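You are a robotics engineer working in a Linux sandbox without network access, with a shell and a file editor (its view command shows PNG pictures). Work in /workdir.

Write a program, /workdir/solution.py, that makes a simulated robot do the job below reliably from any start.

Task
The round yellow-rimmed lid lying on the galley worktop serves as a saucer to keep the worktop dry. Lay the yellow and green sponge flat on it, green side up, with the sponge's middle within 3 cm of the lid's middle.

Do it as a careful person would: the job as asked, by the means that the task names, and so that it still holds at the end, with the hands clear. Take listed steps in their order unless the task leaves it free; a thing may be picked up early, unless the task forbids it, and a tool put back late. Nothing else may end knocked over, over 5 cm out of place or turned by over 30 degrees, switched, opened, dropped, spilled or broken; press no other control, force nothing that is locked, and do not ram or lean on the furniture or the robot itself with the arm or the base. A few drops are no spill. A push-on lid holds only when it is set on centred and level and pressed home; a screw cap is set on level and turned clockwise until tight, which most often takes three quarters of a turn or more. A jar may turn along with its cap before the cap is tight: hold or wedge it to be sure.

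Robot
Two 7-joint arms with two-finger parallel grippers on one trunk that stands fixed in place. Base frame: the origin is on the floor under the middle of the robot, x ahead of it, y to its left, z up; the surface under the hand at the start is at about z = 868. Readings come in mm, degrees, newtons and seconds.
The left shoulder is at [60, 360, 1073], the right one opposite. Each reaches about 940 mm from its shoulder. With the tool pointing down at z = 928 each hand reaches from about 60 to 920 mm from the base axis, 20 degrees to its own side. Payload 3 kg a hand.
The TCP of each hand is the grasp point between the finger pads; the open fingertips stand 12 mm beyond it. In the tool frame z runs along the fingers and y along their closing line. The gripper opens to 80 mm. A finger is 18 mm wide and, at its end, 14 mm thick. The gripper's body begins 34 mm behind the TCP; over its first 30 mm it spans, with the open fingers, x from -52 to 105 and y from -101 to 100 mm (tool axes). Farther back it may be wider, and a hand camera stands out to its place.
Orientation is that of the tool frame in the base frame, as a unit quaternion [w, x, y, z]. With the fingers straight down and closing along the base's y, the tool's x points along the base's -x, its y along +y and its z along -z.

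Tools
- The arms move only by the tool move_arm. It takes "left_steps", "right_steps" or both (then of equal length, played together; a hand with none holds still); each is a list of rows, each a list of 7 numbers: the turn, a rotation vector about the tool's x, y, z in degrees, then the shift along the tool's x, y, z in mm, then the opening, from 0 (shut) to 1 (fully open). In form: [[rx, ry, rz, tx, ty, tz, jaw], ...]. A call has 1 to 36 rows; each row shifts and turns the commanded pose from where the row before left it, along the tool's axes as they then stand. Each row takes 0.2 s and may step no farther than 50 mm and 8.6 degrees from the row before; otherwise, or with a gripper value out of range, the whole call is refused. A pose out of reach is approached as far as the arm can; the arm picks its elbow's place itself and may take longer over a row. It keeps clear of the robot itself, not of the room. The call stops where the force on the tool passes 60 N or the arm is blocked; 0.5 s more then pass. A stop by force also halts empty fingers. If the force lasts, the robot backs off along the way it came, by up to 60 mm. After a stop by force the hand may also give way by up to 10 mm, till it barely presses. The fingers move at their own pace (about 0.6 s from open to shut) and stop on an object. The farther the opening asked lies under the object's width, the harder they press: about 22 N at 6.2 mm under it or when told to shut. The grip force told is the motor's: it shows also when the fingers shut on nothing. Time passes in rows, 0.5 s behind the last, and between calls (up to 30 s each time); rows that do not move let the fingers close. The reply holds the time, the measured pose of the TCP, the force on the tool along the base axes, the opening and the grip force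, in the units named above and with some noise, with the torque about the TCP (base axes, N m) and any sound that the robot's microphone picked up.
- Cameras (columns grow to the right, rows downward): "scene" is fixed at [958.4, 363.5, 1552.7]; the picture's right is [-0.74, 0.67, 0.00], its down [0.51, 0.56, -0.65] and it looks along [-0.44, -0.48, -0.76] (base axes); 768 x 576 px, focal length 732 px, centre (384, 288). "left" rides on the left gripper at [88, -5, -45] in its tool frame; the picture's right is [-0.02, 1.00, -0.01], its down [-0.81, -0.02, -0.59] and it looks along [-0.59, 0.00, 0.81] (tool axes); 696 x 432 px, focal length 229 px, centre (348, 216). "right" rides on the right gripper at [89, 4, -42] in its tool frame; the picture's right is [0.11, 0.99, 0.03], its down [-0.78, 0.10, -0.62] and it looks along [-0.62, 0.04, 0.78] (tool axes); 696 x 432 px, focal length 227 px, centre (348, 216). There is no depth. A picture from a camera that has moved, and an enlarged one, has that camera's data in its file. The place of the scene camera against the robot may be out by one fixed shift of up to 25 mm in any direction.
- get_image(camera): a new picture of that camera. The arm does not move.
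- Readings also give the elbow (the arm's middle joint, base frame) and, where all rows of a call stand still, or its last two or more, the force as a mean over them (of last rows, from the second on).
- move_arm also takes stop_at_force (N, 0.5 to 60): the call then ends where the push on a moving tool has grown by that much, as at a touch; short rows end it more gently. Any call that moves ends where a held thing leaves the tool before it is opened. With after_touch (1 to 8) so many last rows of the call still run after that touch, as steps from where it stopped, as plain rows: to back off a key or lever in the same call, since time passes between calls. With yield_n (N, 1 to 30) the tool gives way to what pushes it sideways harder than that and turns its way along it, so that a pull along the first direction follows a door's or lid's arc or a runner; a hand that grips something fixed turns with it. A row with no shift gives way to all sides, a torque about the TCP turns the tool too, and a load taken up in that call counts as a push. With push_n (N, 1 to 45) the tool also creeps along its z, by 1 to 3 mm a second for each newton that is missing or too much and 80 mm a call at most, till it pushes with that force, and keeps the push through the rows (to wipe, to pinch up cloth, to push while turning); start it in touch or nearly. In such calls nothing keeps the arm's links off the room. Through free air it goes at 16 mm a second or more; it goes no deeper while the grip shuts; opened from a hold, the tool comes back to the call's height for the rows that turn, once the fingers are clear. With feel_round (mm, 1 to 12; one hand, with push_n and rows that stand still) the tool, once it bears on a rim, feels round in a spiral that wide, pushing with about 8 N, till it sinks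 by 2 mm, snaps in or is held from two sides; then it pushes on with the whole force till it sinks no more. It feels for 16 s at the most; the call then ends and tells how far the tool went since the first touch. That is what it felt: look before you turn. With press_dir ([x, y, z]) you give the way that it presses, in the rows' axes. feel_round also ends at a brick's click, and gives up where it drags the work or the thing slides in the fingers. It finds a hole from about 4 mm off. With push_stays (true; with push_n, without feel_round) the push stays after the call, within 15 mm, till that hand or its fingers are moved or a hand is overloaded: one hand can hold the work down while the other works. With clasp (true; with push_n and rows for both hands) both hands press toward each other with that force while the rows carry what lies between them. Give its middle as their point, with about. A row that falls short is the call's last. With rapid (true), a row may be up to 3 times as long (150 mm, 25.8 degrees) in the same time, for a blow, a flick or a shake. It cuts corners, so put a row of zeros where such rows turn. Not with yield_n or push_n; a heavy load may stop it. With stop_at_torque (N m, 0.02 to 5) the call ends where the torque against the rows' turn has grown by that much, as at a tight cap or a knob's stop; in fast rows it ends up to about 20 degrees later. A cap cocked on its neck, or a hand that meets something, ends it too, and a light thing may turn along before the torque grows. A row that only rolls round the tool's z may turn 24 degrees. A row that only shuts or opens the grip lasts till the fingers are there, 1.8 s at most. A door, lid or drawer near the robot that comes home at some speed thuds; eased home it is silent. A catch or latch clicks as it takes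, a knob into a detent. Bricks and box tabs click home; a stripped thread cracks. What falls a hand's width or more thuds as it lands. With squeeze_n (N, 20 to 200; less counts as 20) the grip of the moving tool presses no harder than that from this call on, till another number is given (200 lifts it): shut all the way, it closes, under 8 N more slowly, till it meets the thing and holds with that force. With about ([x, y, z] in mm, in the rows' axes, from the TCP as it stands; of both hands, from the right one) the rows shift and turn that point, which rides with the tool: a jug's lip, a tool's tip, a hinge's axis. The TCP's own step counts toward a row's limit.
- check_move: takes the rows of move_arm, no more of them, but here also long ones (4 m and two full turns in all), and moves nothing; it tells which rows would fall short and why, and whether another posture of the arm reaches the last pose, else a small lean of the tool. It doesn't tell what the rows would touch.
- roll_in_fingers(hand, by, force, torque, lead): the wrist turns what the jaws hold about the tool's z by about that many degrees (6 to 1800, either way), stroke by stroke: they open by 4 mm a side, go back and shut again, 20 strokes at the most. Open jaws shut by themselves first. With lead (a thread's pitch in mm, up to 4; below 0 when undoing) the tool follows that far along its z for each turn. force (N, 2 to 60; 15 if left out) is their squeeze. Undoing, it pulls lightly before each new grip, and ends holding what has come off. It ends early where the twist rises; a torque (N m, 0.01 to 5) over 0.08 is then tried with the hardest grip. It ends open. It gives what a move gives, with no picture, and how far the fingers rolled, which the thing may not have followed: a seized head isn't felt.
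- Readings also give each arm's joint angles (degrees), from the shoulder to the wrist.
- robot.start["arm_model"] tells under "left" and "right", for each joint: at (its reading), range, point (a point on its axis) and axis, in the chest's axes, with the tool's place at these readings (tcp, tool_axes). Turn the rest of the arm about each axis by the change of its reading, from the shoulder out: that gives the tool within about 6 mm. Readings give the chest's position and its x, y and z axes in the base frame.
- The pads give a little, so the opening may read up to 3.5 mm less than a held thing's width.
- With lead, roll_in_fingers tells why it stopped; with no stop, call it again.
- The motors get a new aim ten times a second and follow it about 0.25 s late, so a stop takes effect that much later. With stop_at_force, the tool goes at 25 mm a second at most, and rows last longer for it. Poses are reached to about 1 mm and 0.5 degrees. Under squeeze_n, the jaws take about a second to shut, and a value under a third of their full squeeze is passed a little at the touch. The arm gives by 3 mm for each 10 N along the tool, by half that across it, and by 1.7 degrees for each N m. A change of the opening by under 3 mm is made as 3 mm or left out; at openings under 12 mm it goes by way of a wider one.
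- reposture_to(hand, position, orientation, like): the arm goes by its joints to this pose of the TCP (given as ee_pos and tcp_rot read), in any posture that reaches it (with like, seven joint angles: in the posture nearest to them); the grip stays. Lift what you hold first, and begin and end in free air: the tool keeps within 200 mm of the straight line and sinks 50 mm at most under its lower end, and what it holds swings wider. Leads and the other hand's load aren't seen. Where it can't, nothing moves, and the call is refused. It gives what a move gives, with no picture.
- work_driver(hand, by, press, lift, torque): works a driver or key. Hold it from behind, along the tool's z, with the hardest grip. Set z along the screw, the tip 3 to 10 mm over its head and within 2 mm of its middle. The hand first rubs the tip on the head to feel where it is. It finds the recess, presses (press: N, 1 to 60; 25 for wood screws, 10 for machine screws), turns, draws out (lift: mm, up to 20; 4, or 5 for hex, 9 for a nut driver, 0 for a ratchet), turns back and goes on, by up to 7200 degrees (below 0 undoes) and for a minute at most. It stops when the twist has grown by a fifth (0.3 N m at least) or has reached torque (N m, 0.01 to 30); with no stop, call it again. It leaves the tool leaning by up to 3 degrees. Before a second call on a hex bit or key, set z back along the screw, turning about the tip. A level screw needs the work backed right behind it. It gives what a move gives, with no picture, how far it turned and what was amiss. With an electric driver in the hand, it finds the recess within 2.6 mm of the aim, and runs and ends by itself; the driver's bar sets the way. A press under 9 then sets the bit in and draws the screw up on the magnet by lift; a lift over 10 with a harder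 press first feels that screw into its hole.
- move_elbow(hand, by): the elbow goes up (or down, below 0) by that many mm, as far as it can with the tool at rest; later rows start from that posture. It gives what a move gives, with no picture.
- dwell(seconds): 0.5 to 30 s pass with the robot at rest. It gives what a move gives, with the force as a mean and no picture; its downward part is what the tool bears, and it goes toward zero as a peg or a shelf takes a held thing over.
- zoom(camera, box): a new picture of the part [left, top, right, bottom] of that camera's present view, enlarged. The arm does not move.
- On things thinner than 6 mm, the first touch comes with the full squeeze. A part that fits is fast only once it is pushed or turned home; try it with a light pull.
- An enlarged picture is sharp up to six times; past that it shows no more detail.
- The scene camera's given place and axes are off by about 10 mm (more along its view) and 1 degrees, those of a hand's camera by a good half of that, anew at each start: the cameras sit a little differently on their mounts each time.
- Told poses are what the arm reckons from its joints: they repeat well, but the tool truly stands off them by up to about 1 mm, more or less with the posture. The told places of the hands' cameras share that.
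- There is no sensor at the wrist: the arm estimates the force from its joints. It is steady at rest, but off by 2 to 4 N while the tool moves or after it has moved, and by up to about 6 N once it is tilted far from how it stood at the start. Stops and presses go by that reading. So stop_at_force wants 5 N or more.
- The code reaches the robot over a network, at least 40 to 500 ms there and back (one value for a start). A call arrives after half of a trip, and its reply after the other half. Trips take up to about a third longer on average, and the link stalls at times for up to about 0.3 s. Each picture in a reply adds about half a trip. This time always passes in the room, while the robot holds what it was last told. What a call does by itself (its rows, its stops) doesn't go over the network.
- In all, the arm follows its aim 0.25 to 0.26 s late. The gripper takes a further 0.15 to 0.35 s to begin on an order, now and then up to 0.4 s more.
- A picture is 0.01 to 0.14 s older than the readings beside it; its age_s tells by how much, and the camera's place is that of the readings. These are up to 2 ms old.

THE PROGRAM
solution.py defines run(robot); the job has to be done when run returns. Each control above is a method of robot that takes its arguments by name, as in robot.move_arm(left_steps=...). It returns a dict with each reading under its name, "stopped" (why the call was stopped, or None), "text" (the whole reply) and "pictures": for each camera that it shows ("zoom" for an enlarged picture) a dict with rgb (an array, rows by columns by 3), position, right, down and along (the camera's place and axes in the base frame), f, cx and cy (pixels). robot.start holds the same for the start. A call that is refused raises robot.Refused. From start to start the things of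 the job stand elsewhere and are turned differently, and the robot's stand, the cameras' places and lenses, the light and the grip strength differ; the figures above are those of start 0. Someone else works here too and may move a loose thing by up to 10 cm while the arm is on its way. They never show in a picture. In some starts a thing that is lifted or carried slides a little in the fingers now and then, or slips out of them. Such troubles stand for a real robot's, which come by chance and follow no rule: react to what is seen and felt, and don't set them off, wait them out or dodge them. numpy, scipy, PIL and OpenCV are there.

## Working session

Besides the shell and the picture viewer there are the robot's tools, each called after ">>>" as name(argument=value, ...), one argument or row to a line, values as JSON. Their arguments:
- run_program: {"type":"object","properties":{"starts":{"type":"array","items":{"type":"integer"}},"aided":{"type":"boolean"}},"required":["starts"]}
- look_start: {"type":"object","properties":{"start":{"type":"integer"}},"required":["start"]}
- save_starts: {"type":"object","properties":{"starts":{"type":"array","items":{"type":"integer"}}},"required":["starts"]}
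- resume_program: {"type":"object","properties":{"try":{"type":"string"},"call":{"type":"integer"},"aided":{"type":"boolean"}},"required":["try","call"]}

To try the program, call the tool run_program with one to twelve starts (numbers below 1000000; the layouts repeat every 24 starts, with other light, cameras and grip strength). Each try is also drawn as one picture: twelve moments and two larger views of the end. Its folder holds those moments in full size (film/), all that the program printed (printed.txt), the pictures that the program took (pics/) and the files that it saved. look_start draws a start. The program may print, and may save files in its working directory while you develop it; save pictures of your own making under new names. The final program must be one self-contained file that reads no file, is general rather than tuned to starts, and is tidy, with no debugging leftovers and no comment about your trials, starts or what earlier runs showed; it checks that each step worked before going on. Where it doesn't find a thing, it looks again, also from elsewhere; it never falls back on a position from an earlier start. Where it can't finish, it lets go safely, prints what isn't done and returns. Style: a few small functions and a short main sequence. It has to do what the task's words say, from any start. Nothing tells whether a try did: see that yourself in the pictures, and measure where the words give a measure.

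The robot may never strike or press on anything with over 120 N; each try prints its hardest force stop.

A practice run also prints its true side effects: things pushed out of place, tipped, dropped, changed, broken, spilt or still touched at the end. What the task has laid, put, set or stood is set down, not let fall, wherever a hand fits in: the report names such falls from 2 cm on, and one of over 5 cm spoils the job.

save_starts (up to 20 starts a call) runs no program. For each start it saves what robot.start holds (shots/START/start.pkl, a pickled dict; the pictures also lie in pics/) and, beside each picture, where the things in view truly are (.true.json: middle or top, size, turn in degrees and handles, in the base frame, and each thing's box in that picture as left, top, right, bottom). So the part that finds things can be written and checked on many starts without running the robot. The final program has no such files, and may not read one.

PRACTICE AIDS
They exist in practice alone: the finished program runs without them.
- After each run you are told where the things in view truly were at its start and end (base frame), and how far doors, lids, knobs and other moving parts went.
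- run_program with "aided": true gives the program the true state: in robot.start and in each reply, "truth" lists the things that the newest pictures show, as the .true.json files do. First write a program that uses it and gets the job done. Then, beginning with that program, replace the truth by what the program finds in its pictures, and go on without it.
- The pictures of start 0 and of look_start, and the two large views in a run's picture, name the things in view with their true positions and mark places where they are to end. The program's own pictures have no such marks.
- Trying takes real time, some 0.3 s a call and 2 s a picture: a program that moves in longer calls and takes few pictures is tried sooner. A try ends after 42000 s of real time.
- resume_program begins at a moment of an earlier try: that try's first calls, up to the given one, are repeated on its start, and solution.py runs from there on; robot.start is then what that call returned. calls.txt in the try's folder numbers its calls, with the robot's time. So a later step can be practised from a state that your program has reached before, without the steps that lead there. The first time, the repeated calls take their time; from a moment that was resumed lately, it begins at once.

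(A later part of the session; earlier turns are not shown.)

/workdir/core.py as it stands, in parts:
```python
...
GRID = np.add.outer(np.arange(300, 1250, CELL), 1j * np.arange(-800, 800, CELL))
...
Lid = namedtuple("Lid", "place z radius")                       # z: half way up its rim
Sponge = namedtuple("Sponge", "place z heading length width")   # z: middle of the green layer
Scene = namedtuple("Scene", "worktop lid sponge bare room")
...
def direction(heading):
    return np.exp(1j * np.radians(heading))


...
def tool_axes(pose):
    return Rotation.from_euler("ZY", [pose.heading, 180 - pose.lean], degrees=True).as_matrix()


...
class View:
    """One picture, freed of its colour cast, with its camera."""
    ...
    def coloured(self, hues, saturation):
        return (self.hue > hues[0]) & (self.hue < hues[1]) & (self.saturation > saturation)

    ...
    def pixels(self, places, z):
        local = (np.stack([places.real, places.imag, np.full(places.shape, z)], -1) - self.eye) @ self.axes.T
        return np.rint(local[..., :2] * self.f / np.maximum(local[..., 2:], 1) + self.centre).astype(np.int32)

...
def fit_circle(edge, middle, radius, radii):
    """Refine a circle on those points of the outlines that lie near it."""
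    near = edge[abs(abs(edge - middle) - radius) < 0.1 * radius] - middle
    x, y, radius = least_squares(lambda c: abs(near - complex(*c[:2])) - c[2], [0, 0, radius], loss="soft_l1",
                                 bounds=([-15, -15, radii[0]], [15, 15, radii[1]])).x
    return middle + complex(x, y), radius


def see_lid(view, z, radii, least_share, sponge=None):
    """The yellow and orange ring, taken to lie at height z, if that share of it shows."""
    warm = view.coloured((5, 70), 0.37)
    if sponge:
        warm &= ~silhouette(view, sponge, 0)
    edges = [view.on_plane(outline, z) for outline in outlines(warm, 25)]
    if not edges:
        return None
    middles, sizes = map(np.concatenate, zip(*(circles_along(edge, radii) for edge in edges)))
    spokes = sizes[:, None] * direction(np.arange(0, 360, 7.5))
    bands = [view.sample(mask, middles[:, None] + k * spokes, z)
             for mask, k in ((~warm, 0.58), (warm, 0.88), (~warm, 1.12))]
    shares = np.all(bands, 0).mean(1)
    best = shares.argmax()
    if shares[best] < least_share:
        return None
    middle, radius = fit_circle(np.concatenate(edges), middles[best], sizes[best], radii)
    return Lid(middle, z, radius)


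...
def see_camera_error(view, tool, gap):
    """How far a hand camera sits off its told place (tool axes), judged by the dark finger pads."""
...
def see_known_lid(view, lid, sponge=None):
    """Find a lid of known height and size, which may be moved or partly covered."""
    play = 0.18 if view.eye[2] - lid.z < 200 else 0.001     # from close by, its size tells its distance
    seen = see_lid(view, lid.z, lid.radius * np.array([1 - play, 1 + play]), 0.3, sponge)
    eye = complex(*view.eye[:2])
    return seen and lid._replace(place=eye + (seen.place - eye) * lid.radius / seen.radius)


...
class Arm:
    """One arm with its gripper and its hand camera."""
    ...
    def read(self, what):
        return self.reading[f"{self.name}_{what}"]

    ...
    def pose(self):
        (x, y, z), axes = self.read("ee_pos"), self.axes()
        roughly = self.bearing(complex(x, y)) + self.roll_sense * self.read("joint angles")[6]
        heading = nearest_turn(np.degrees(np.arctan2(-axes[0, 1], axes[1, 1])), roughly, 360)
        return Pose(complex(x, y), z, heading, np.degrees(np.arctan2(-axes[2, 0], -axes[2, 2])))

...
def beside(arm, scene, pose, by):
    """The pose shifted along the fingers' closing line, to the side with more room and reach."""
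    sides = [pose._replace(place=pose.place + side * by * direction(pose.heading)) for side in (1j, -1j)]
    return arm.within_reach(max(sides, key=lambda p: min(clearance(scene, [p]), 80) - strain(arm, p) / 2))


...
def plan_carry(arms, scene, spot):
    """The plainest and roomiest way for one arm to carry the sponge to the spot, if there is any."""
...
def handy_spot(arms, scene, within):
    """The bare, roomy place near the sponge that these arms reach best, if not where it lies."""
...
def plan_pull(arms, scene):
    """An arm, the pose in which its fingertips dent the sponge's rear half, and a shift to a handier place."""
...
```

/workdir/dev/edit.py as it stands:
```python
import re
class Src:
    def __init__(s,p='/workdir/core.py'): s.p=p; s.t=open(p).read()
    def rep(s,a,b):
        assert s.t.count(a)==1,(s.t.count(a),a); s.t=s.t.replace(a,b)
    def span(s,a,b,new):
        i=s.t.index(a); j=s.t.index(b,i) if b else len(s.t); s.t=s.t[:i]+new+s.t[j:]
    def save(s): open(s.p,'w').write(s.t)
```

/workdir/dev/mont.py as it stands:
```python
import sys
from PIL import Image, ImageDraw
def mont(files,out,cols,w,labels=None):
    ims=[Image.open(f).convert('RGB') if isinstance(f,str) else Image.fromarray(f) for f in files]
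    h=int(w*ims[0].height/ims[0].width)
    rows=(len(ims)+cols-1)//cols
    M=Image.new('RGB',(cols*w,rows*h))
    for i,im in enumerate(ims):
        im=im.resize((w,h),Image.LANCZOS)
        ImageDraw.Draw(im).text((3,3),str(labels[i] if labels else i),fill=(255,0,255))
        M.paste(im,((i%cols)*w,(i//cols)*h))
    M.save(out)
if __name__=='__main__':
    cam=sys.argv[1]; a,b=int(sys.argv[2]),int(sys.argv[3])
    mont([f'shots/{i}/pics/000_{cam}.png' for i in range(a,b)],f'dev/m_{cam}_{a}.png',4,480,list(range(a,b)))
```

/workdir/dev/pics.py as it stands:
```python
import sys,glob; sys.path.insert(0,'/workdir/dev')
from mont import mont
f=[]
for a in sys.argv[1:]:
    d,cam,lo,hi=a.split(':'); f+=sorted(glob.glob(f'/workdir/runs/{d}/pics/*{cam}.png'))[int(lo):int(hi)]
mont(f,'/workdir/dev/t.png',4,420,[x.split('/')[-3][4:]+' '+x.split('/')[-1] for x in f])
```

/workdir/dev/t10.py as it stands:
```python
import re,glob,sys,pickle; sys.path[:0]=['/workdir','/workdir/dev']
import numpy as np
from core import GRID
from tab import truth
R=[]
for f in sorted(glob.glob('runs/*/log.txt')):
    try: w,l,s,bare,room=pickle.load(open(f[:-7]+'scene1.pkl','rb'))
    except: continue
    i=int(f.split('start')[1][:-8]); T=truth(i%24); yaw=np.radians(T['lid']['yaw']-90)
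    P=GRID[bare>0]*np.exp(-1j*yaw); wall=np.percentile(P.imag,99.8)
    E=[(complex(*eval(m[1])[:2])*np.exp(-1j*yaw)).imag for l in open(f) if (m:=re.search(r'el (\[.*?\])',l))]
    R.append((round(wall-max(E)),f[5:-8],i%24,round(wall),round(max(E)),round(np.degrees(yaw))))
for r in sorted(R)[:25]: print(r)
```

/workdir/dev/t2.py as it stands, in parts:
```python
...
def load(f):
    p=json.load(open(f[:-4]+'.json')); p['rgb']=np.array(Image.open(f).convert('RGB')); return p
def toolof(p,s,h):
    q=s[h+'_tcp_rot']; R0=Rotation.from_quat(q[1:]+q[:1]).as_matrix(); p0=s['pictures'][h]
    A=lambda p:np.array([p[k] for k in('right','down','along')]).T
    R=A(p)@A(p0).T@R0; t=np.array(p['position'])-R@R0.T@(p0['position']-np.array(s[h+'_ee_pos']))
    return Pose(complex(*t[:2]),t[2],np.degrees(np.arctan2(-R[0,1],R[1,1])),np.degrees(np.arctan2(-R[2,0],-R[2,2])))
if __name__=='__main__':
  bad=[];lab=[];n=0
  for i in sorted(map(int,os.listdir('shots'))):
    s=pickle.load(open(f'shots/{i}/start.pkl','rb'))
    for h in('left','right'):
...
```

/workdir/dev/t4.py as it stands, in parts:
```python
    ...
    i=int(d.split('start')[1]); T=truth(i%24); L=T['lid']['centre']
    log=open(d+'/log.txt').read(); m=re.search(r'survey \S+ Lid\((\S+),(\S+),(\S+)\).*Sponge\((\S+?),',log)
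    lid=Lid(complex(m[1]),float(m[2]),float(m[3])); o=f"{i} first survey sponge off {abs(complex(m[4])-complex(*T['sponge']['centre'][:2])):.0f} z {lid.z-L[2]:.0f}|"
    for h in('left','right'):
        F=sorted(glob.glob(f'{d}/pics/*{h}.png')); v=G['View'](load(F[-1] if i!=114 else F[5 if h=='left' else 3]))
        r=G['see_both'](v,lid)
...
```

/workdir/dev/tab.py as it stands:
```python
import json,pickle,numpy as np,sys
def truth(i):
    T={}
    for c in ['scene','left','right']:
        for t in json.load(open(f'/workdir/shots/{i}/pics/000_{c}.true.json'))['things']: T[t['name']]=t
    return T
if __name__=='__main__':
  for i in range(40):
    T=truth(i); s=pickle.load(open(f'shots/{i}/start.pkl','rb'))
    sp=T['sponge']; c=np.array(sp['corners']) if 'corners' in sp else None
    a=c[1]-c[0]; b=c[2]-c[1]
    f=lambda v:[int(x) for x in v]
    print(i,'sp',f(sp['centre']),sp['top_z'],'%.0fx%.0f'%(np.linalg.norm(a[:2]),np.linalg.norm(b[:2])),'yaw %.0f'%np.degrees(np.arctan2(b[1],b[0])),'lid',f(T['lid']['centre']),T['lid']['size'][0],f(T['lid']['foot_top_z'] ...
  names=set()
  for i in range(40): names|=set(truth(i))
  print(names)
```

```bash
cd /workdir && sed -i "s#glob.glob('runs/\*/log.txt')#glob.glob(sys.argv[1]+'/log.txt')#" dev/t10.py && python dev/t10.py 'runs/013_*'; grep -h REFUSED runs/013_*/log.txt; for s in 21 14; do grep -v see_camera runs/013_start$s/log.txt | cut -c1-200; echo; done; grep -v see_camera runs/013_start16/log.txt | cut -c1-200 | head -12
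```

```text
(121, '013_start5', 5, 515, 394, -3)
(147, '013_start21', 21, 521, 375, 1)
(159, '013_start2', 2, 537, 378, 2)
(161, '013_start16', 16, 536, 375, -3)
(166, '013_start15', 15, 533, 367, -1)
(179, '013_start18', 18, 558, 379, 5)
(188, '013_start8', 8, 570, 383, -5)
(203, '013_start720023', 23, 585, 382, -1)
(263, '013_start300014', 14, 644, 381, -2)
(264, '013_start14', 14, 648, 384, -2)
(270, '013_start10', 10, 640, 370, -5)
(275, '013_start20', 20, 645, 370, 7)
mv 1.5 l [470, 300, 1308] gap 80.0 0.0 Fz 0.5 j [8, -33, 0, 120, 2, 78, -8] el [-42, 374, 1383]  
mv 3.2 r [469, -300, 1309] gap 80.0 0.1 Fz -1.0 j [14, -33, -5, 120, -1, 78, -5] el [-40, -392, 1382]  
see_known_lid Lid(771.0-134.0j,955.4,62.4)true [770.0, -135.0, 957.0] 
see_known_lid Lid(775.4-134.3j,955.4,62.4)true [770.0, -135.0, 957.0] 
survey 950.4 Lid(773.2-134.1j,955.4,62.4) true [770.0, -135.0, 957.0]  Sponge(946.4+147.7j,979.8,27.8,98.7,67.1) true [939.0, 144.0, 969.0] 985.0
plan_carry Plan(left,-152.2,-47.0,-28.0,0.0,None)
mvJ 7.8 l [512, 197, 1270] gap 80.0 0.0 Fz 3.3 j [28, -14, -7, 104, -2, 89, -131] el [69, 366, 1399]  
mv 10.6 l [826, 84, 1272] gap 80.0 0.0 Fz 0.5 j [30, 41, -7, 44, -35, 69, -121] el [296, 233, 1259]  
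mv 12.9 l [888, 61, 1024] gap 80.0 0.0 Fz 1.2 j [29, 60, -8, 45, -38, 52, -108] el [341, 218, 1161]  
mv 14.2 l [872, 109, 1027] gap 80.0 0.0 Fz 0.0 j [28, 48, -10, 65, -42, 43, -104] el [322, 237, 1225]  
measure_sponge Sponge(941.0+146.3j,981.8,27.2,100.1,68.3)true [939.0, 144.0, 969.0] 985.0
mv 15.5 l [891, 121, 1003] gap 80.0 0.0 Fz 0.5 j [26, 53, -10, 60, -41, 42, -105] el [337, 241, 1199]  
mv 17.8 l [915, 134, 977] gap 80.0 0.0 Fz 0.6 j [23, 61, -9, 50, -39, 43, -108] el [355, 248, 1155]  
mv 19.5 l [915, 133, 978] gap 47.3 6.2 Fz 1.6 j [23, 61, -9, 50, -39, 42, -108] el [355, 247, 1156]  
mv 22.1 l [916, 134, 1006] gap 47.2 5.7 Fz 1.4 j [23, 60, -8, 48, -38, 45, -111] el [354, 249, 1163]   |sponge->[941, 146, 995]
mv 26.3 l [745, -139, 1006] gap 47.2 5.6 Fz 0.1 j [45, 50, -6, 64, -47, 46, -98] el [275, 159, 1214]   |sponge->[772, -134, 995]
see_known_lid Nonetrue [770.0, -135.0, 957.0] 
see_known_lid Nonetrue [770.0, -135.0, 957.0] 
mv 28.5 l [729, -62, 1005] gap 47.2 5.2 Fz 1.1 j [43, 36, -9, 86, -54, 36, -92] el [254, 197, 1280]   |sponge->[755, -56, 994]
see_known_lid Lid(778.3-146.7j,955.4,62.4)true [770.0, -135.0, 957.0] 
mv 30.6 l [750, -145, 1008] gap 47.2 5.7 Fz 1.5 j [40, 47, -2, 70, -49, 33, -109] el [284, 179, 1227]   |sponge->[777, -147, 996]
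see_known_lid Nonetrue [770.0, -135.0, 957.0] 
see_known_lid Nonetrue [770.0, -135.0, 957.0] 
mv 32.7 l [754, -66, 1008] gap 47.2 6.1 Fz 1.4 j [37, 38, -6, 85, -52, 23, -106] el [273, 211, 1271]   |sponge->[781, -68, 996]
see_known_lid Lid(774.2-157.9j,955.4,62.4)true [770.0, -135.0, 957.0] 
mv 34.5 l [750, -144, 1006] gap 47.2 5.6 Fz 0.8 j [40, 47, -3, 70, -48, 32, -109] el [283, 178, 1228]   |sponge->[777, -146, 995]
carry Pose(750.4-145.3j,986.7,-182.8,-47.0)
mv 36.4 l [750, -146, 987] gap 47.4 6.4 Fz 5.1 j [40, 49, -4, 70, -49, 30, -107] el [286, 175, 1220]   |sponge->[778, -148, 979]
mv 37.6 l [750, -146, 985] gap 80.0 0.1 Fz 2.6 j [40, 49, -4, 70, -49, 30, -107] el [286, 175, 1219]  
mv 40.2 l [696, -142, 1037] gap 80.0 0.0 Fz 2.2 j [44, 36, -4, 84, -52, 31, -103] el [246, 191, 1281]  
mv 42.3 l [696, -143, 1270] gap 80.0 0.0 Fz 2.2 j [40, 31, 4, 61, -38, 55, -127] el [234, 204, 1302]  
mv 45.2 l [435, 61, 1270] gap 80.0 0.0 Fz 1.2 j [31, -14, 6, 104, 1, 89, -145] el [60, 349, 1399]  
mvJ 49.1 l [470, 300, 1270] gap 80.0 0.1 Fz -0.3 j [-7, -35, 10, 127, 10, 73, -14] el [-54, 332, 1378]  
mv 49.9 l [470, 299, 1270] gap 80.0 0.0 Fz 0.1 j [-7, -35, 11, 126, 9, 74, -14] el [-52, 331, 1378]  
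mv 51.0 r [471, -300, 1270] gap 80.0 0.1 Fz -0.1 j [14, -34, -4, 127, -1, 73, -5] el [-46, -393, 1380]  
see_known_lid Lid(771.9-132.9j,955.4,62.4)true [770.0, -135.0, 957.0] 
see_known_lid Lid(773.6-134.6j,955.4,62.4)true [770.0, -135.0, 957.0] 
survey 950.4 Lid(772.7-133.8j,955.4,62.4) true [770.0, -135.0, 957.0]  Sponge(782.9-147.8j,989.8,175.6,99.7,69.6) true [778.0, -148.0, 979.0] 995.0

mv 2.5 l [470, 299, 1278] gap 80.0 0.1 Fz 0.2 j [12, -34, -3, 125, 0, 74, -6] el [-46, 386, 1381]  
mv 4.2 r [470, -300, 1278] gap 80.0 0.1 Fz 1.2 j [8, -34, 0, 125, 2, 74, -8] el [-48, -376, 1381]  
see_known_lid Lid(757.3-64.7j,965.6,64.9)true [760.0, -67.0, 965.0] 
see_known_lid Lid(765.9-64.9j,965.6,64.9)true [760.0, -67.0, 965.0] 
survey 960.4 Lid(761.6-64.8j,965.6,64.9) true [760.0, -67.0, 965.0]  Sponge(932.2+85.6j,990.9,137.7,97.1,63.3) true [930.0, 82.0, 977.0] 994.0
plan_carry Plan(left,-222.3,-40.0,-24.0,10.0,None)
mvJ 11.6 l [512, 196, 1280] gap 80.0 0.0 Fz 1.4 j [28, -13, -7, 102, -2, 90, -191] el [71, 365, 1399]  
mv 14.6 l [841, 78, 1280] gap 80.0 0.1 Fz 0.1 j [21, 37, -5, 49, 14, 56, -198] el [302, 275, 1275]  
mv 16.9 l [843, 76, 1043] gap 80.0 0.1 Fz -1.3 j [13, 39, 8, 82, 10, 21, -202] el [311, 289, 1269]  
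mv 19.3 l [874, 127, 1043] gap 80.0 0.0 Fz -0.6 j [1, 43, 20, 76, 1, 25, -202] el [333, 329, 1249]  
measure_sponge Sponge(930.9+81.1j,988.3,137.4,102.8,70.5)true [930.0, 82.0, 977.0] 994.0
mv 20.9 l [891, 111, 1014] gap 80.0 0.0 Fz 1.1 j [2, 50, 21, 68, -4, 25, -199] el [352, 321, 1215]  
mv 24.1 l [913, 98, 984] gap 80.0 0.0 Fz 0.0 j [5, 60, 20, 56, -6, 28, -199] el [368, 305, 1167]  
mv 25.4 l [913, 98, 984] gap 49.1 5.8 Fz 0.6 j [5, 59, 20, 56, -6, 28, -199] el [368, 305, 1167]  
mv 28.1 l [914, 97, 1013] gap 49.1 6.0 Fz -2.8 j [5, 58, 20, 55, -6, 31, -198] el [365, 305, 1176]   |sponge->[932, 83, 1004]
mv 31.6 l [741, -51, 1013] gap 49.0 5.6 Fz -2.7 j [22, 34, 9, 95, -11, 11, -175] el [281, 255, 1289]   |sponge->[759, -66, 1004]
see_known_lid Nonetrue [760.0, -67.0, 965.0] 
see_known_lid Lid(763.2-65.4j,965.6,64.9)true [760.0, -67.0, 965.0] 
mv 33.5 l [741, -52, 1013] gap 49.0 5.6 Fz -2.7 j [23, 34, 9, 95, -11, 12, -174] el [281, 253, 1289]  
carry Pose(741.3-52.0j,993.7,-212.4,-40.0)
mv 35.5 l [741, -52, 994] gap 49.2 6.5 Fz 3.9 j [23, 36, 8, 95, -12, 10, -173] el [286, 250, 1281]   |sponge->[759, -67, 988]
mv 36.8 l [741, -52, 992] gap 80.0 0.1 Fz -0.6 j [24, 36, 8, 95, -12, 10, -173] el [286, 249, 1281]  
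mv 39.5 l [700, -27, 1049] gap 80.0 0.0 Fz -0.6 j [20, 23, 11, 106, -12, 11, -173] el [242, 277, 1331]  
mv 41.8 l [700, -26, 1282] gap 80.0 0.0 Fz -0.5 j [15, 14, 18, 85, -6, 42, -178] el [202, 295, 1360]  
mv 44.2 l [472, 111, 1279] gap 80.0 0.0 Fz -0.4 j [16, -14, 13, 103, 3, 90, -184] el [58, 342, 1399]  
mvJ 49.2 l [470, 300, 1280] gap 80.0 0.0 Fz 1.6 j [-3, -34, 7, 125, 7, 74, -13] el [-51, 344, 1380]  
mv 50.2 l [469, 300, 1280] gap 80.0 0.2 Fz 1.1 j [-3, -35, 7, 125, 7, 75, -12] el [-52, 344, 1379]  
mv 51.2 r [470, -300, 1281] gap 80.0 0.1 Fz 0.5 j [8, -34, 0, 125, 2, 74, -8] el [-48, -376, 1381]  
see_known_lid Lid(757.2-64.4j,965.6,64.9)true [760.0, -68.0, 965.0] 
see_known_lid Lid(765.4-67.4j,965.6,64.9)true [760.0, -68.0, 965.0] 
survey 960.4 Lid(761.3-65.9j,965.6,64.9) true [760.0, -68.0, 965.0]  Sponge(760.5-63.4j,1001.2,138.5,101.8,65.0) true [760.0, -67.0, 987.0] 1004.0

mv 1.6 l [470, 300, 1174] gap 80.0 0.1 Fz -0.4 j [8, -36, -1, 142, 2, 59, -8] el [-55, 378, 1378]  
mv 3.0 l [470, 300, 1174] gap 80.0 0.1 Fz 0.2 j [8, -35, 0, 142, 2, 59, -8] el [-55, 377, 1378]  
mv 5.0 r [470, -299, 1173] gap 80.0 0.0 Fz 1.9 j [7, -36, 0, 142, 3, 59, -9] el [-56, -373, 1378]  
see_known_lid Lid(789.2-101.2j,849.6,58.2)true [796.0, -102.0, 847.0] 
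see_known_lid Lid(787.8-99.5j,849.6,58.2)true [796.0, -102.0, 847.0] 
survey 845.0 Lid(788.5-100.4j,849.6,58.2) true [796.0, -102.0, 847.0]  Sponge(813.0+74.9j,872.3,137.4,84.3,55.2) true [822.0, 76.0, 857.0] 872.0
plan_carry Plan(left,-42.6,19.0,20.0,0.0,None)
mvJ 8.0 l [500, 166, 1165] gap 80.0 0.0 Fz 0.5 j [18, -15, 6, 121, 1, 74, -20] el [57, 352, 1399]  
mv 10.4 l [740, 62, 1165] gap 80.0 0.0 Fz 1.0 j [17, 24, 6, 77, 4, 61, -21] el [251, 291, 1329]  
mv 12.6 l [740, 61, 938] gap 80.0 0.0 Fz 1.2 j [17, 35, 7, 95, 5, 33, -24] el [293, 278, 1287]  
mv 14.1 l [779, 105, 938] gap 80.0 0.0 Fz 0.2 j [12, 38, 7, 88, 6, 37, -29] el [312, 293, 1270]  
measure_sponge Sponge(823.0+72.5j,865.6,137.1,96.2,61.8)true [822.0, 76.0, 857.0] 872.0
```

```bash
cd /workdir && python dev/pics.py 013_start21:left:4:8 013_start21:right:2:4 007_start240021:left:4:6
```

```text
(no output)
```

View /workdir/dev/t.png

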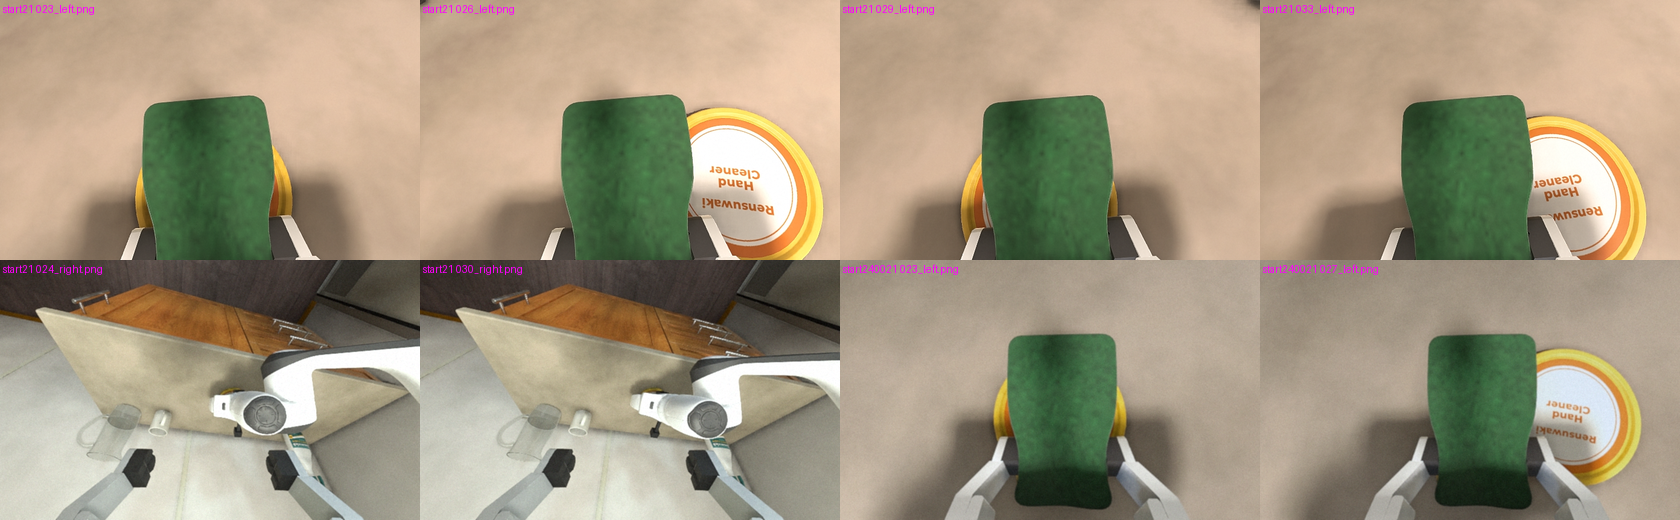

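```bash
cd /workdir && cat > dev/t11.py <<'E'
import sys; sys.path[:0]=['/workdir','/workdir/dev']
from t2 import *
s=pickle.load(open('shots/21/start.pkl','rb'))
p0=s['pictures']['left']; e=see_camera_error(View(p0),toolof(p0,s,'left'),80)
lid=Lid(773-134j,955.4,62.4); ims=[]
for n in ('026','033'):
    p=load(f'runs/013_start21/pics/{n}_left.png'); v=View(p); v.eye+=tool_axes(toolof(p,s,'left'))@e
    l=see_lid(v,lid.z,lid.radius*np.array([.82,1.18]),.3); print(l,see_known_lid(v,lid))
    im=np.clip(v.rgb,0,255).astype(np.uint8); ims.append(im.copy()); im[v.coloured((5,70),.37)]=(255,0,255)
    cv2.polylines(im,[v.pixels(l.place+l.radius*direction(np.arange(0,360,5)),l.z)],True,(0,0,255),1); ims.append(im)
    for c in range(600,675,5): print(c,p['rgb'][330,c],v.hue[330,c].round(),v.saturation[330,c].round(2))
mont(ims,'dev/t.png',2,696,['']*4)
E
python dev/t11.py
```

```text
Lid(place=np.complex128(777.4579233257068-138.94910548899756j), z=955.4, radius=np.float64(57.277637372954835)) Lid(place=np.complex128(778.632247717165-146.25346313380427j), z=955.4, radius=62.4)
600 [253 254 254] 213.0 0.27
605 [254 255 255] 213.0 0.27
610 [255 255 254] 213.0 0.26
615 [255 255 236] 204.0 0.17
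620 [255 255 252] 211.0 0.25
625 [231 168 113] 35.0 0.24
630 [254 153  70] 31.0 0.62
635 [254 154  70] 31.0 0.62
640 [237 151  57] 38.0 0.62
645 [255 230 103] 66.0 0.47
650 [254 199  63] 52.0 0.65
655 [253 213  87] 58.0 0.52
660 [255 239 111] 71.0 0.45
665 [255 241 117] 73.0 0.4
670 [209 178 149] 30.0 0.03
Lid(place=np.complex128(776.7485515463508-145.08240094559883j), z=955.4, radius=np.float64(53.39276256186709)) Lid(place=np.complex128(774.5766626064495-157.5848322258354j), z=955.4, radius=62.4)
600 [250 147  73] 28.0 0.59
605 [251 146  71] 28.0 0.61
610 [250 146  70] 29.0 0.62
615 [255 220 102] 60.0 0.45
620 [241 180  54] 49.0 0.68
625 [239 183  64] 50.0 0.6
630 [255 226 109] 64.0 0.43
635 [254 227 114] 67.0 0.38
640 [199 169 144] 15.0 0.02
645 [207 178 150] 30.0 0.01
650 [211 179 153] 358.0 0.01
655 [212 181 155] 337.0 0.01
660 [214 182 155] 14.0 0.01
665 [211 181 154] 24.0 0.01
670 [212 182 154] 31.0 0.01
```

View /workdir/dev/t.png

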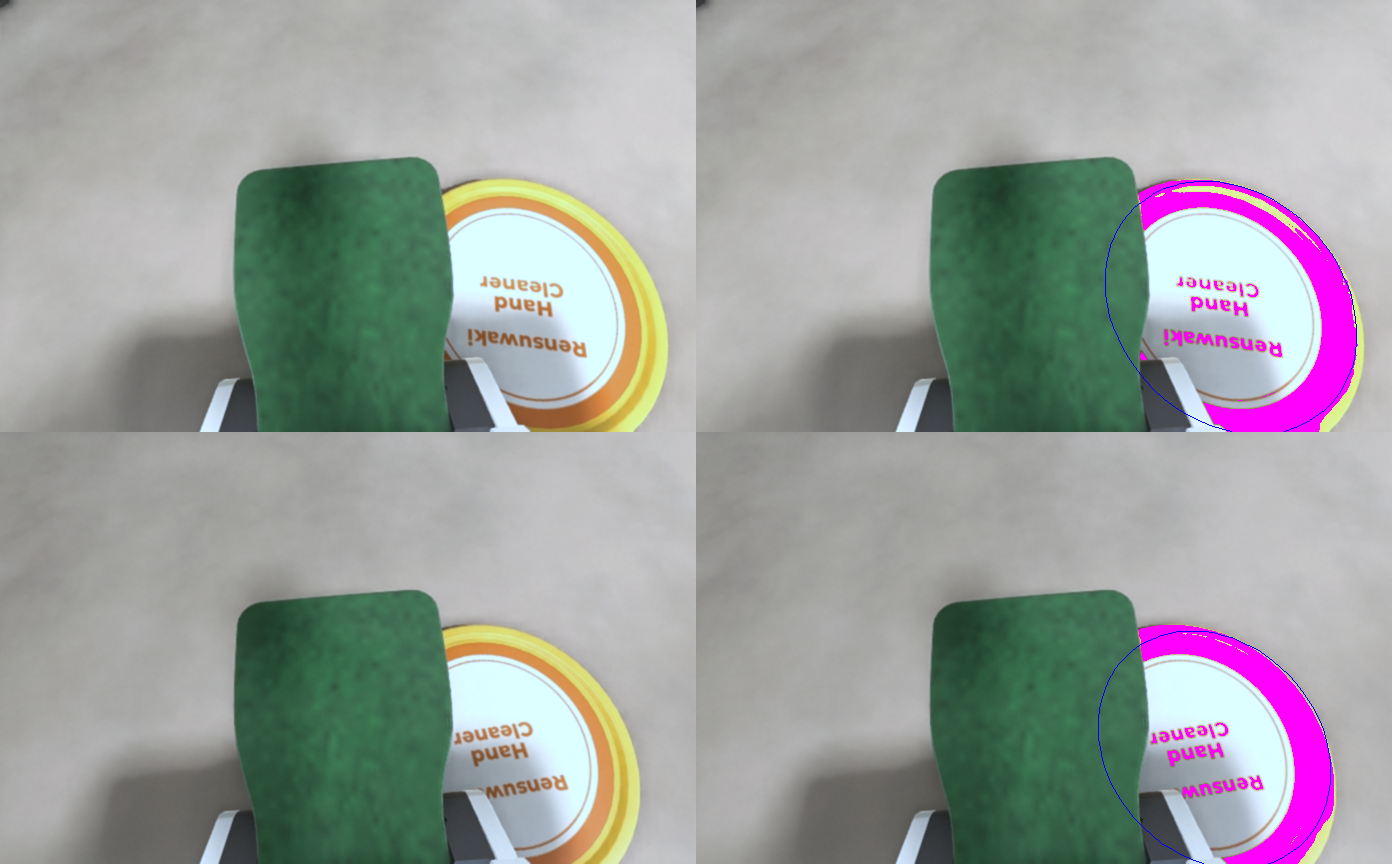

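```bash
cd /workdir && cat > dev/t12.py <<'E'
import sys,re; sys.path[:0]=['/workdir','/workdir/dev']
from t2 import *
from tab import truth
from multiprocessing import Pool
base=open('core.py').read()
def var(*reps):
    t=base
    for a,b in reps:
        assert a in t,a; t=t.replace(a,b)
    G={}; exec(t,G); return G
H=("(5, 70), 0.37","(5, 85), 0.37")
I=("    middle, radius = fit_circle(np.concatenate(edges), middles[best], sizes[best], radii)\n","    middle, radius = middles[best], sizes[best]\n    for _ in range(4): middle, radius = fit_circle(np.concatenate(edges), middle, radius, radii)\n")
P=lambda p:("play = 0.18","play = %g"%p)
N=("eye + (seen.place - eye) * lid.radius / seen.radius","seen.place")
V={'base':var(),'H':var(H),'HI':var(H,I),'HI.06':var(H,I,P(.06)),'HI0':var(H,I,P(.001)),'HIN':var(H,I,N),'HIN.1':var(H,I,N,P(.1))}
def job(d):
    i=int(d.split('start')[1]); R=[]
    if not os.path.exists(f'shots/{i}') or not os.path.exists(d+'/log.txt'): return R
    s=pickle.load(open(f'shots/{i}/start.pkl','rb')); L=complex(*truth(i)['lid']['centre'][:2])
    m=re.search(r'survey \S+ Lid\((\S+),(\S+),(\S+)\)',open(d+'/log.txt').read()); lid=Lid(complex(m[1]),float(m[2]),float(m[3]))
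    for h in('left','right'):
        Fs=sorted(glob.glob(f'{d}/pics/*{h}.png'))[:16]; Ps=[load(f) for f in Fs]
        E=[e for p in Ps[:3] if (e:=see_camera_error(View(p),toolof(p,s,h),80)) is not None]
        if not E: continue
        for f,p in list(zip(Fs,Ps))[1:]:
            v=View(p); v.eye+=tool_axes(toolof(p,s,h))@np.median(E,0)
            R.append((f[5:],v.eye[2]-lid.z<200,[abs(l.place-L) if (l:=G['see_known_lid'](v,lid)) else np.nan for G in V.values()]))
    return R
if __name__=='__main__':
    R=sum(Pool(4).map(job,sorted(glob.glob('runs/009*')+glob.glob('runs/01[013]*')+glob.glob('runs/005*'))),[])
    for close in(True,False):
        A=np.array([r[2] for r in R if r[1]==close]); print('close' if close else 'far',len(A))
        for k,n in enumerate(V): a=A[:,k]; print('  ',n,np.isfinite(a).sum(),np.nanpercentile(a,[50,90,97,100]).round(1))
    for r in R:
        if np.nanmax(r[2]+[0])>13: print(r[0],r[1],np.round(r[2]))
E
nproc; time python dev/t12.py
```

```text
2
close 240
   base 161 [  6.8  28.4 139.9 342.5]
   H 161 [  6.8  28.4 139.4 342.5]
   HI 161 [  5.5  25.1 140.5 342.7]
   HI.06 160 [  5.4  15.5  30.7 589.2]
   HI0 157 [  5.1  15.7  60.3 966.7]
   HIN 161 [  5.6  15.9 142.1 337.2]
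   HIN.1 157 [  5.4  14.   22.6 186.2]
far 397
   base 351 [ 4.4  9.2 13.2 24.2]
   H 346 [ 4.5  9.  13.3 24.2]
   HI 346 [ 4.5  9.3 13.3 24.2]
   HI.06 346 [ 4.5  9.3 13.3 24.2]
   HI0 346 [ 4.5  9.3 13.3 24.2]
   HIN 346 [ 4.3  9.1 13.5 24.7]
   HIN.1 346 [ 4.3  9.1 13.5 24.7]
005_start10/pics/011_left.png True [14. 14. 15.  5.  5. 12. 10.]
005_start2/pics/011_left.png True [23. 23. 20. 20. 12. 10. 10.]
005_start2/pics/013_left.png True [27. 27. 17. 15. 11. 10. 10.]
005_start21/pics/026_left.png True [16.  6.  6. 13.  4.  5.  9.]
005_start3/pics/010_left.png True [171. 171. 170.  nan  nan 181.  nan]
005_start6/pics/010_left.png True [182. 182. 181. 181. 182. 184. 186.]
005_start7/pics/011_left.png True [15. 15. 18. 18.  4.  3.  3.]
005_start8/pics/010_left.png True [17. 17. 11. 11.  7.  9.  9.]
005_start8/pics/013_left.png True [22. 22.  9.  9.  5.  5.  5.]
005_start8/pics/032_left.png True [21. 21.  3.  3.  4.  5.  5.]
009_start300003/pics/030_left.png True [21. 21. 20. 20. 23. 23. 23.]
009_start300003/pics/032_left.png True [28. 28. 27. 27. 26. 26. 26.]
009_start300003/pics/046_left.png True [ 2.  2.  1.  5. 11. 15. 14.]
009_start300006/pics/002_left.png False [21. 21. 21. 21. 21. 22. 22.]
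009_start300006/pics/007_left.png False [15. 15. 15. 15. 15. 16. 16.]
009_start300006/pics/009_left.png False [15. 15. 15. 15. 15. 16. 16.]
009_start300006/pics/022_left.png False [21. 21. 22. 22. 22. 22. 22.]
009_start300006/pics/042_left.png True [ 2.  2.  2. 14. 20. 20. 20.]
009_start300006/pics/045_left.png True [ 3.  3.  3. 10.  8. 19. 15.]
009_start300006/pics/012_right.png False [24. 24. 24. 24. 24. 25. 25.]
009_start300006/pics/014_right.png False [13. 13. 14. 14. 14. 14. 14.]
009_start300006/pics/016_right.png False [19. 19. 20. 20. 20. 20. 20.]
009_start300006/pics/019_right.png False [17. 17. 18. 18. 18. 18. 18.]
009_start300006/pics/023_right.png False [24. 24. 24. 24. 24. 25. 25.]
009_start300006/pics/070_right.png False [15. 15. 15. 15. 15. 16. 16.]
009_start300007/pics/013_left.png True [13. 13. 14. 10. 14.  8.  8.]
009_start300007/pics/015_left.png True [13. 13. 14. 13. 11.  4.  4.]
009_start300007/pics/037_left.png True [12. 12. 13. 12.  8.  6.  6.]
009_start300008/pics/010_left.png True [26. 26. 18. 15. 10.  8.  8.]
009_start300008/pics/013_left.png True [52. 52. 54. 19.  9.  8.  5.]
009_start300008/pics/030_left.png True [24. 24. 10. 13. 13. 16. 16.]
009_start300008/pics/032_left.png True [54. 54. 57. 45. 18. 13. 13.]
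009_start300014/pics/032_left.png True [14. 14. 14. 10.  8.  4.  4.]
009_start300014/pics/034_left.png True [19. 19. 19. 11.  2.  8.  7.]
009_start300014/pics/053_left.png True [14. 13.  8.  8.  1.  4.  4.]
009_start300017/pics/010_left.png True [132. 131. 133. 133. 133. 132. 132.]
009_start300017/pics/025_left.png True [12. 12. 13. 13.  7.  6.  6.]
009_start720023/pics/029_right.png True [17. 17. 18. 11.  4.  5.  5.]
010_start24/pics/011_left.png True [ nan  nan  nan 589. 574.  nan  nan]
010_start25/pics/047_right.png True [21. 21.  5.  3.  8.  5.  5.]
010_start26/pics/013_left.png True [36. 36. 36. 24.  8.  1.  1.]
010_start26/pics/015_left.png True [62. 62. 65. 24.  8. 16. 16.]
010_start27/pics/012_left.png True [12. 12. 13. 13.  2.  3.  3.]
010_start27/pics/039_left.png True [227. 227. 225.  nan  nan 233.  nan]
010_start300009/pics/011_left.png True [ 1.  1.  1.  1. 14. 14. 14.]
010_start300009/pics/014_left.png True [ 2.  2.  1.  1. 16. 15. 15.]
010_start300009/pics/047_left.png True [16. 16. 14. 14. 11. 11. 11.]
010_start300009/pics/050_left.png True [ 4.  3.  4.  9. 13.  8. 16.]
010_start300011/pics/010_left.png True [342. 342. 343.  nan  nan 337.  nan]
010_start300011/pics/013_left.png True [ nan  nan  nan  nan 967.  nan  nan]
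010_start300011/pics/048_left.png True [341. 341. 342.  nan 952. 336.  nan]
010_start300018/pics/011_left.png True [52. 52. 52.  7. 25. 19. 22.]
010_start300018/pics/013_left.png True [42. 42. 42. 29. 23. 17. 23.]
010_start300019/pics/011_left.png True [18. 18. 17. 17.  7.  5.  5.]
011_start16/pics/043_left.png True [34. 34. 36. 31. 15. 11. 11.]
011_start16/pics/045_left.png True [ 8.  8.  6.  6. 15. 17. 17.]
011_start20/pics/033_right.png False [14. 14. 13. 13. 13. 13. 13.]
011_start20/pics/052_right.png False [13. 13. 13. 13. 13. 14. 14.]
011_start20/pics/065_right.png False [13. 13. 13. 13. 13. 13. 13.]
011_start22/pics/039_left.png True [29. 29. 25. 25. 16. 13. 13.]
011_start22/pics/041_left.png True [36. 36. 34. 31.  8. 13. 13.]
011_start34/pics/013_left.png True [12. 12. 15. 10.  9.  3.  3.]
011_start34/pics/043_left.png True [13. 13. 13. 13.  4.  0.  0.]
011_start38/pics/054_left.png True [ 8.  8.  8.  4.  7. 15. 10.]
013_start10/pics/010_left.png True [13. 13. 13.  4. 16. 13. 11.]
013_start16/pics/015_left.png True [16. 16. 15. 15. 10.  9.  9.]
013_start18/pics/010_left.png True [37. 37. 39. 12. 18. 13. 12.]
013_start18/pics/012_left.png True [22. 22. 19. 14. 17. 10. 10.]
013_start2/pics/011_left.png True [20. 20. 12. 12. 13. 14. 14.]
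013_start2/pics/013_left.png True [18. 18. 14. 14. 13. 13. 13.]
013_start21/pics/026_left.png True [14. 15. 14. 12.  4.  9.  9.]
013_start21/pics/033_left.png True [23. 23. 16.  9.  3. 10.  8.]
013_start300014/pics/012_left.png True [14. 14. 14. 12.  2.  5.  5.]
013_start300014/pics/014_left.png True [14. 14. 15. 10.  0.  7.  7.]
013_start8/pics/010_left.png True [ 0.  0.  6.  6. 15. 18. 18.]
013_start8/pics/012_left.png True [16. 16.  6.  6. 16. 20. 20.]
real	0m44.373s
user	1m25.587s
sys	0m2.123s
```

```bash
cd /workdir && sed -i 's/(5, 85)/(5, 80)/; s/^            R.append((f\[5:\]/            if v.eye[2]-lid.z<200 and abs(toolof(p,s,h).place-L)>135: continue\n&/' dev/t12.py && sed -i "s/'HIN':var(H,I,N)/'HI.1':var(H,I,P(.1))/" dev/t12.py && python dev/t12.py
```

```text
close 90
   base 68 [ 4.7 10.4 16.  23.1]
   H 68 [ 4.5  9.9 15.7 23.1]
   HI 68 [ 3.8  8.1 13.6 16.1]
   HI.06 69 [ 3.3  9.4 12.8 14.3]
   HI0 64 [ 3.9  9.1 11.7 20.2]
   HI.1 68 [ 3.8  9.2 13.6 14.9]
   HIN.1 68 [ 5.1 10.5 15.4 19.6]
far 397
   base 351 [ 4.4  9.2 13.2 24.2]
   H 348 [ 4.5  9.1 13.2 24.2]
   HI 348 [ 4.4  9.2 13.2 24.2]
   HI.06 348 [ 4.4  9.2 13.2 24.2]
   HI0 348 [ 4.4  9.2 13.2 24.2]
   HI.1 348 [ 4.4  9.2 13.2 24.2]
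   HIN.1 348 [ 4.3  9.1 13.5 24.7]
005_start20/pics/036_right.png False [13. 13. 13. 13. 13. 13. 13.]
005_start21/pics/026_left.png True [16.  6.  6. 13.  4. 15.  9.]
009_start300003/pics/046_left.png True [ 2.  2.  1.  5. 11.  2. 14.]
009_start300006/pics/002_left.png False [21. 21. 21. 21. 21. 21. 22.]
009_start300006/pics/007_left.png False [15. 15. 15. 15. 15. 15. 16.]
009_start300006/pics/009_left.png False [15. 15. 15. 15. 15. 15. 16.]
009_start300006/pics/022_left.png False [21. 21. 22. 22. 22. 22. 22.]
009_start300006/pics/042_left.png True [ 2.  2.  2. 14. 20.  9. 20.]
009_start300006/pics/045_left.png True [ 3.  3.  3. 10.  8.  7. 15.]
009_start300006/pics/012_right.png False [24. 24. 24. 24. 24. 24. 25.]
009_start300006/pics/014_right.png False [13. 13. 14. 14. 14. 14. 14.]
009_start300006/pics/016_right.png False [19. 19. 20. 20. 20. 20. 20.]
009_start300006/pics/019_right.png False [17. 17. 18. 18. 18. 18. 18.]
009_start300006/pics/023_right.png False [24. 24. 24. 24. 24. 24. 25.]
009_start300006/pics/070_right.png False [15. 15. 16. 16. 16. 16. 16.]
009_start300014/pics/053_left.png True [14. 13.  8.  8.  1.  8.  4.]
010_start25/pics/047_right.png True [21. 21.  5.  3.  8.  4.  5.]
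010_start300009/pics/047_left.png True [16. 16. 14. 14. 11. 14. 11.]
010_start300009/pics/050_left.png True [ 4.  3.  4.  9. 13.  8. 16.]
011_start20/pics/033_right.png False [14. 14. 13. 13. 13. 13. 13.]
011_start20/pics/052_right.png False [13. 13. 13. 13. 13. 13. 14.]
011_start20/pics/065_right.png False [13. 13. 13. 13. 13. 13. 13.]
013_start21/pics/026_left.png True [14. 15. 14. 12.  4. 14.  9.]
013_start21/pics/033_left.png True [23. 23. 16.  9.  3. 12.  8.]
```

```bash
cd /workdir && cat > dev/e13.py <<'E'
import sys; sys.path.insert(0,'/workdir/dev')
from edit import Src
s=Src()
s.rep("(5, 70), 0.37","(5, 80), 0.37")
s.rep("play = 0.18 if view.eye[2] - lid.z < 200 else 0.001     #","play = 0.1 if view.eye[2] - lid.z < 200 else 0.001      #")
s.span('''    near = edge[abs(abs(edge - middle)''','''def see_lid''','''    for _ in range(4):
        near = edge[abs(abs(edge - middle) - radius) < 0.1 * radius] - middle
        x, y, radius = least_squares(lambda c: abs(near - complex(*c[:2])) - c[2], [0, 0, radius], loss="soft_l1",
                                     bounds=([-15, -15, radii[0]], [15, 15, radii[1]])).x
        middle += complex(x, y)
    return middle, radius


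''')
s.rep("beside(arm, scene, arm.pose(), 80)","beside(arm, scene, arm.pose(), 90)")
s.save()
E
python dev/e13.py; cat > dev/t13.py <<'E'
import sys,re,time; sys.path[:0]=['/workdir','/workdir/dev']
from t2 import *
from collections import Counter
from multiprocessing import Pool
class Rb:
    def __init__(s,i): s.start=pickle.load(open(f'shots/{i}/start.pkl','rb'))
    def check_move(s,**k): return {'text':''}
D={}
for f in sorted(glob.glob('runs/0*/scene1.pkl')):
    if '009_' not in f: D[int(f.split('start')[1].split('/')[0])%24]=f
def job(i):
    w,l,sp,bare,room=pickle.load(open(D[i],'rb')); sc=Scene(w,Lid(*l),Sponge(*sp),bare,room); r=Rb(i); arms=[Arm(r,h) for h in('left','right')]
    rng=np.random.default_rng(i); out=[]
    at=lambda p:bare.flat[abs(GRID-p).argmin()]
    for what in('lid','sponge'):
        n=0
        while n<8:
            d=rng.uniform(50,100)*direction(rng.uniform(0,360)); t=getattr(sc,what); t=t._replace(place=t.place+d); s2=sc._replace(**{what:t})
            if at(t.place)<58 or abs(s2.lid.place-s2.sponge.place)<110: continue
            n+=1; t0=time.process_time()
            k='direct' if plan_carry(arms,s2,None) else 'relay' if plan_carry(arms,s2,handy_spot(arms,s2,np.inf)) else 'pull' if plan_pull(arms,s2) else 'NONE'
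            out.append((what,k,i,np.round(t.place),round(time.process_time()-t0,1)))
    return out
if __name__=='__main__':
    R=sum(Pool(2).map(job,sorted(D)),[]); print(len(D),Counter(r[:2] for r in R),max(r[4] for r in R))
    for r in R:
        if r[1]!='direct': print(r)
E
time python dev/t13.py
```

```text
24 Counter({('lid', 'direct'): 190, ('sponge', 'direct'): 182, ('sponge', 'NONE'): 7, ('sponge', 'pull'): 3, ('lid', 'relay'): 2}) 0.4
('sponge', 'pull', 4, np.complex128(852+153j), 0.0)
('sponge', 'pull', 4, np.complex128(843+165j), 0.0)
('sponge', 'NONE', 14, np.complex128(988+31j), 0.0)
('sponge', 'NONE', 14, np.complex128(1013+94j), 0.0)
('sponge', 'NONE', 14, np.complex128(971+36j), 0.0)
('sponge', 'NONE', 14, np.complex128(988+88j), 0.0)
('sponge', 'NONE', 14, np.complex128(933-19j), 0.0)
('lid', 'relay', 16, np.complex128(846-175j), 0.1)
('lid', 'relay', 16, np.complex128(886-110j), 0.1)
('sponge', 'pull', 20, np.complex128(960+363j), 0.0)
('sponge', 'NONE', 21, np.complex128(1018+148j), 0.0)
('sponge', 'NONE', 21, np.complex128(1028+154j), 0.0)
real	0m28.665s
user	0m55.728s
sys	0m0.339s
```

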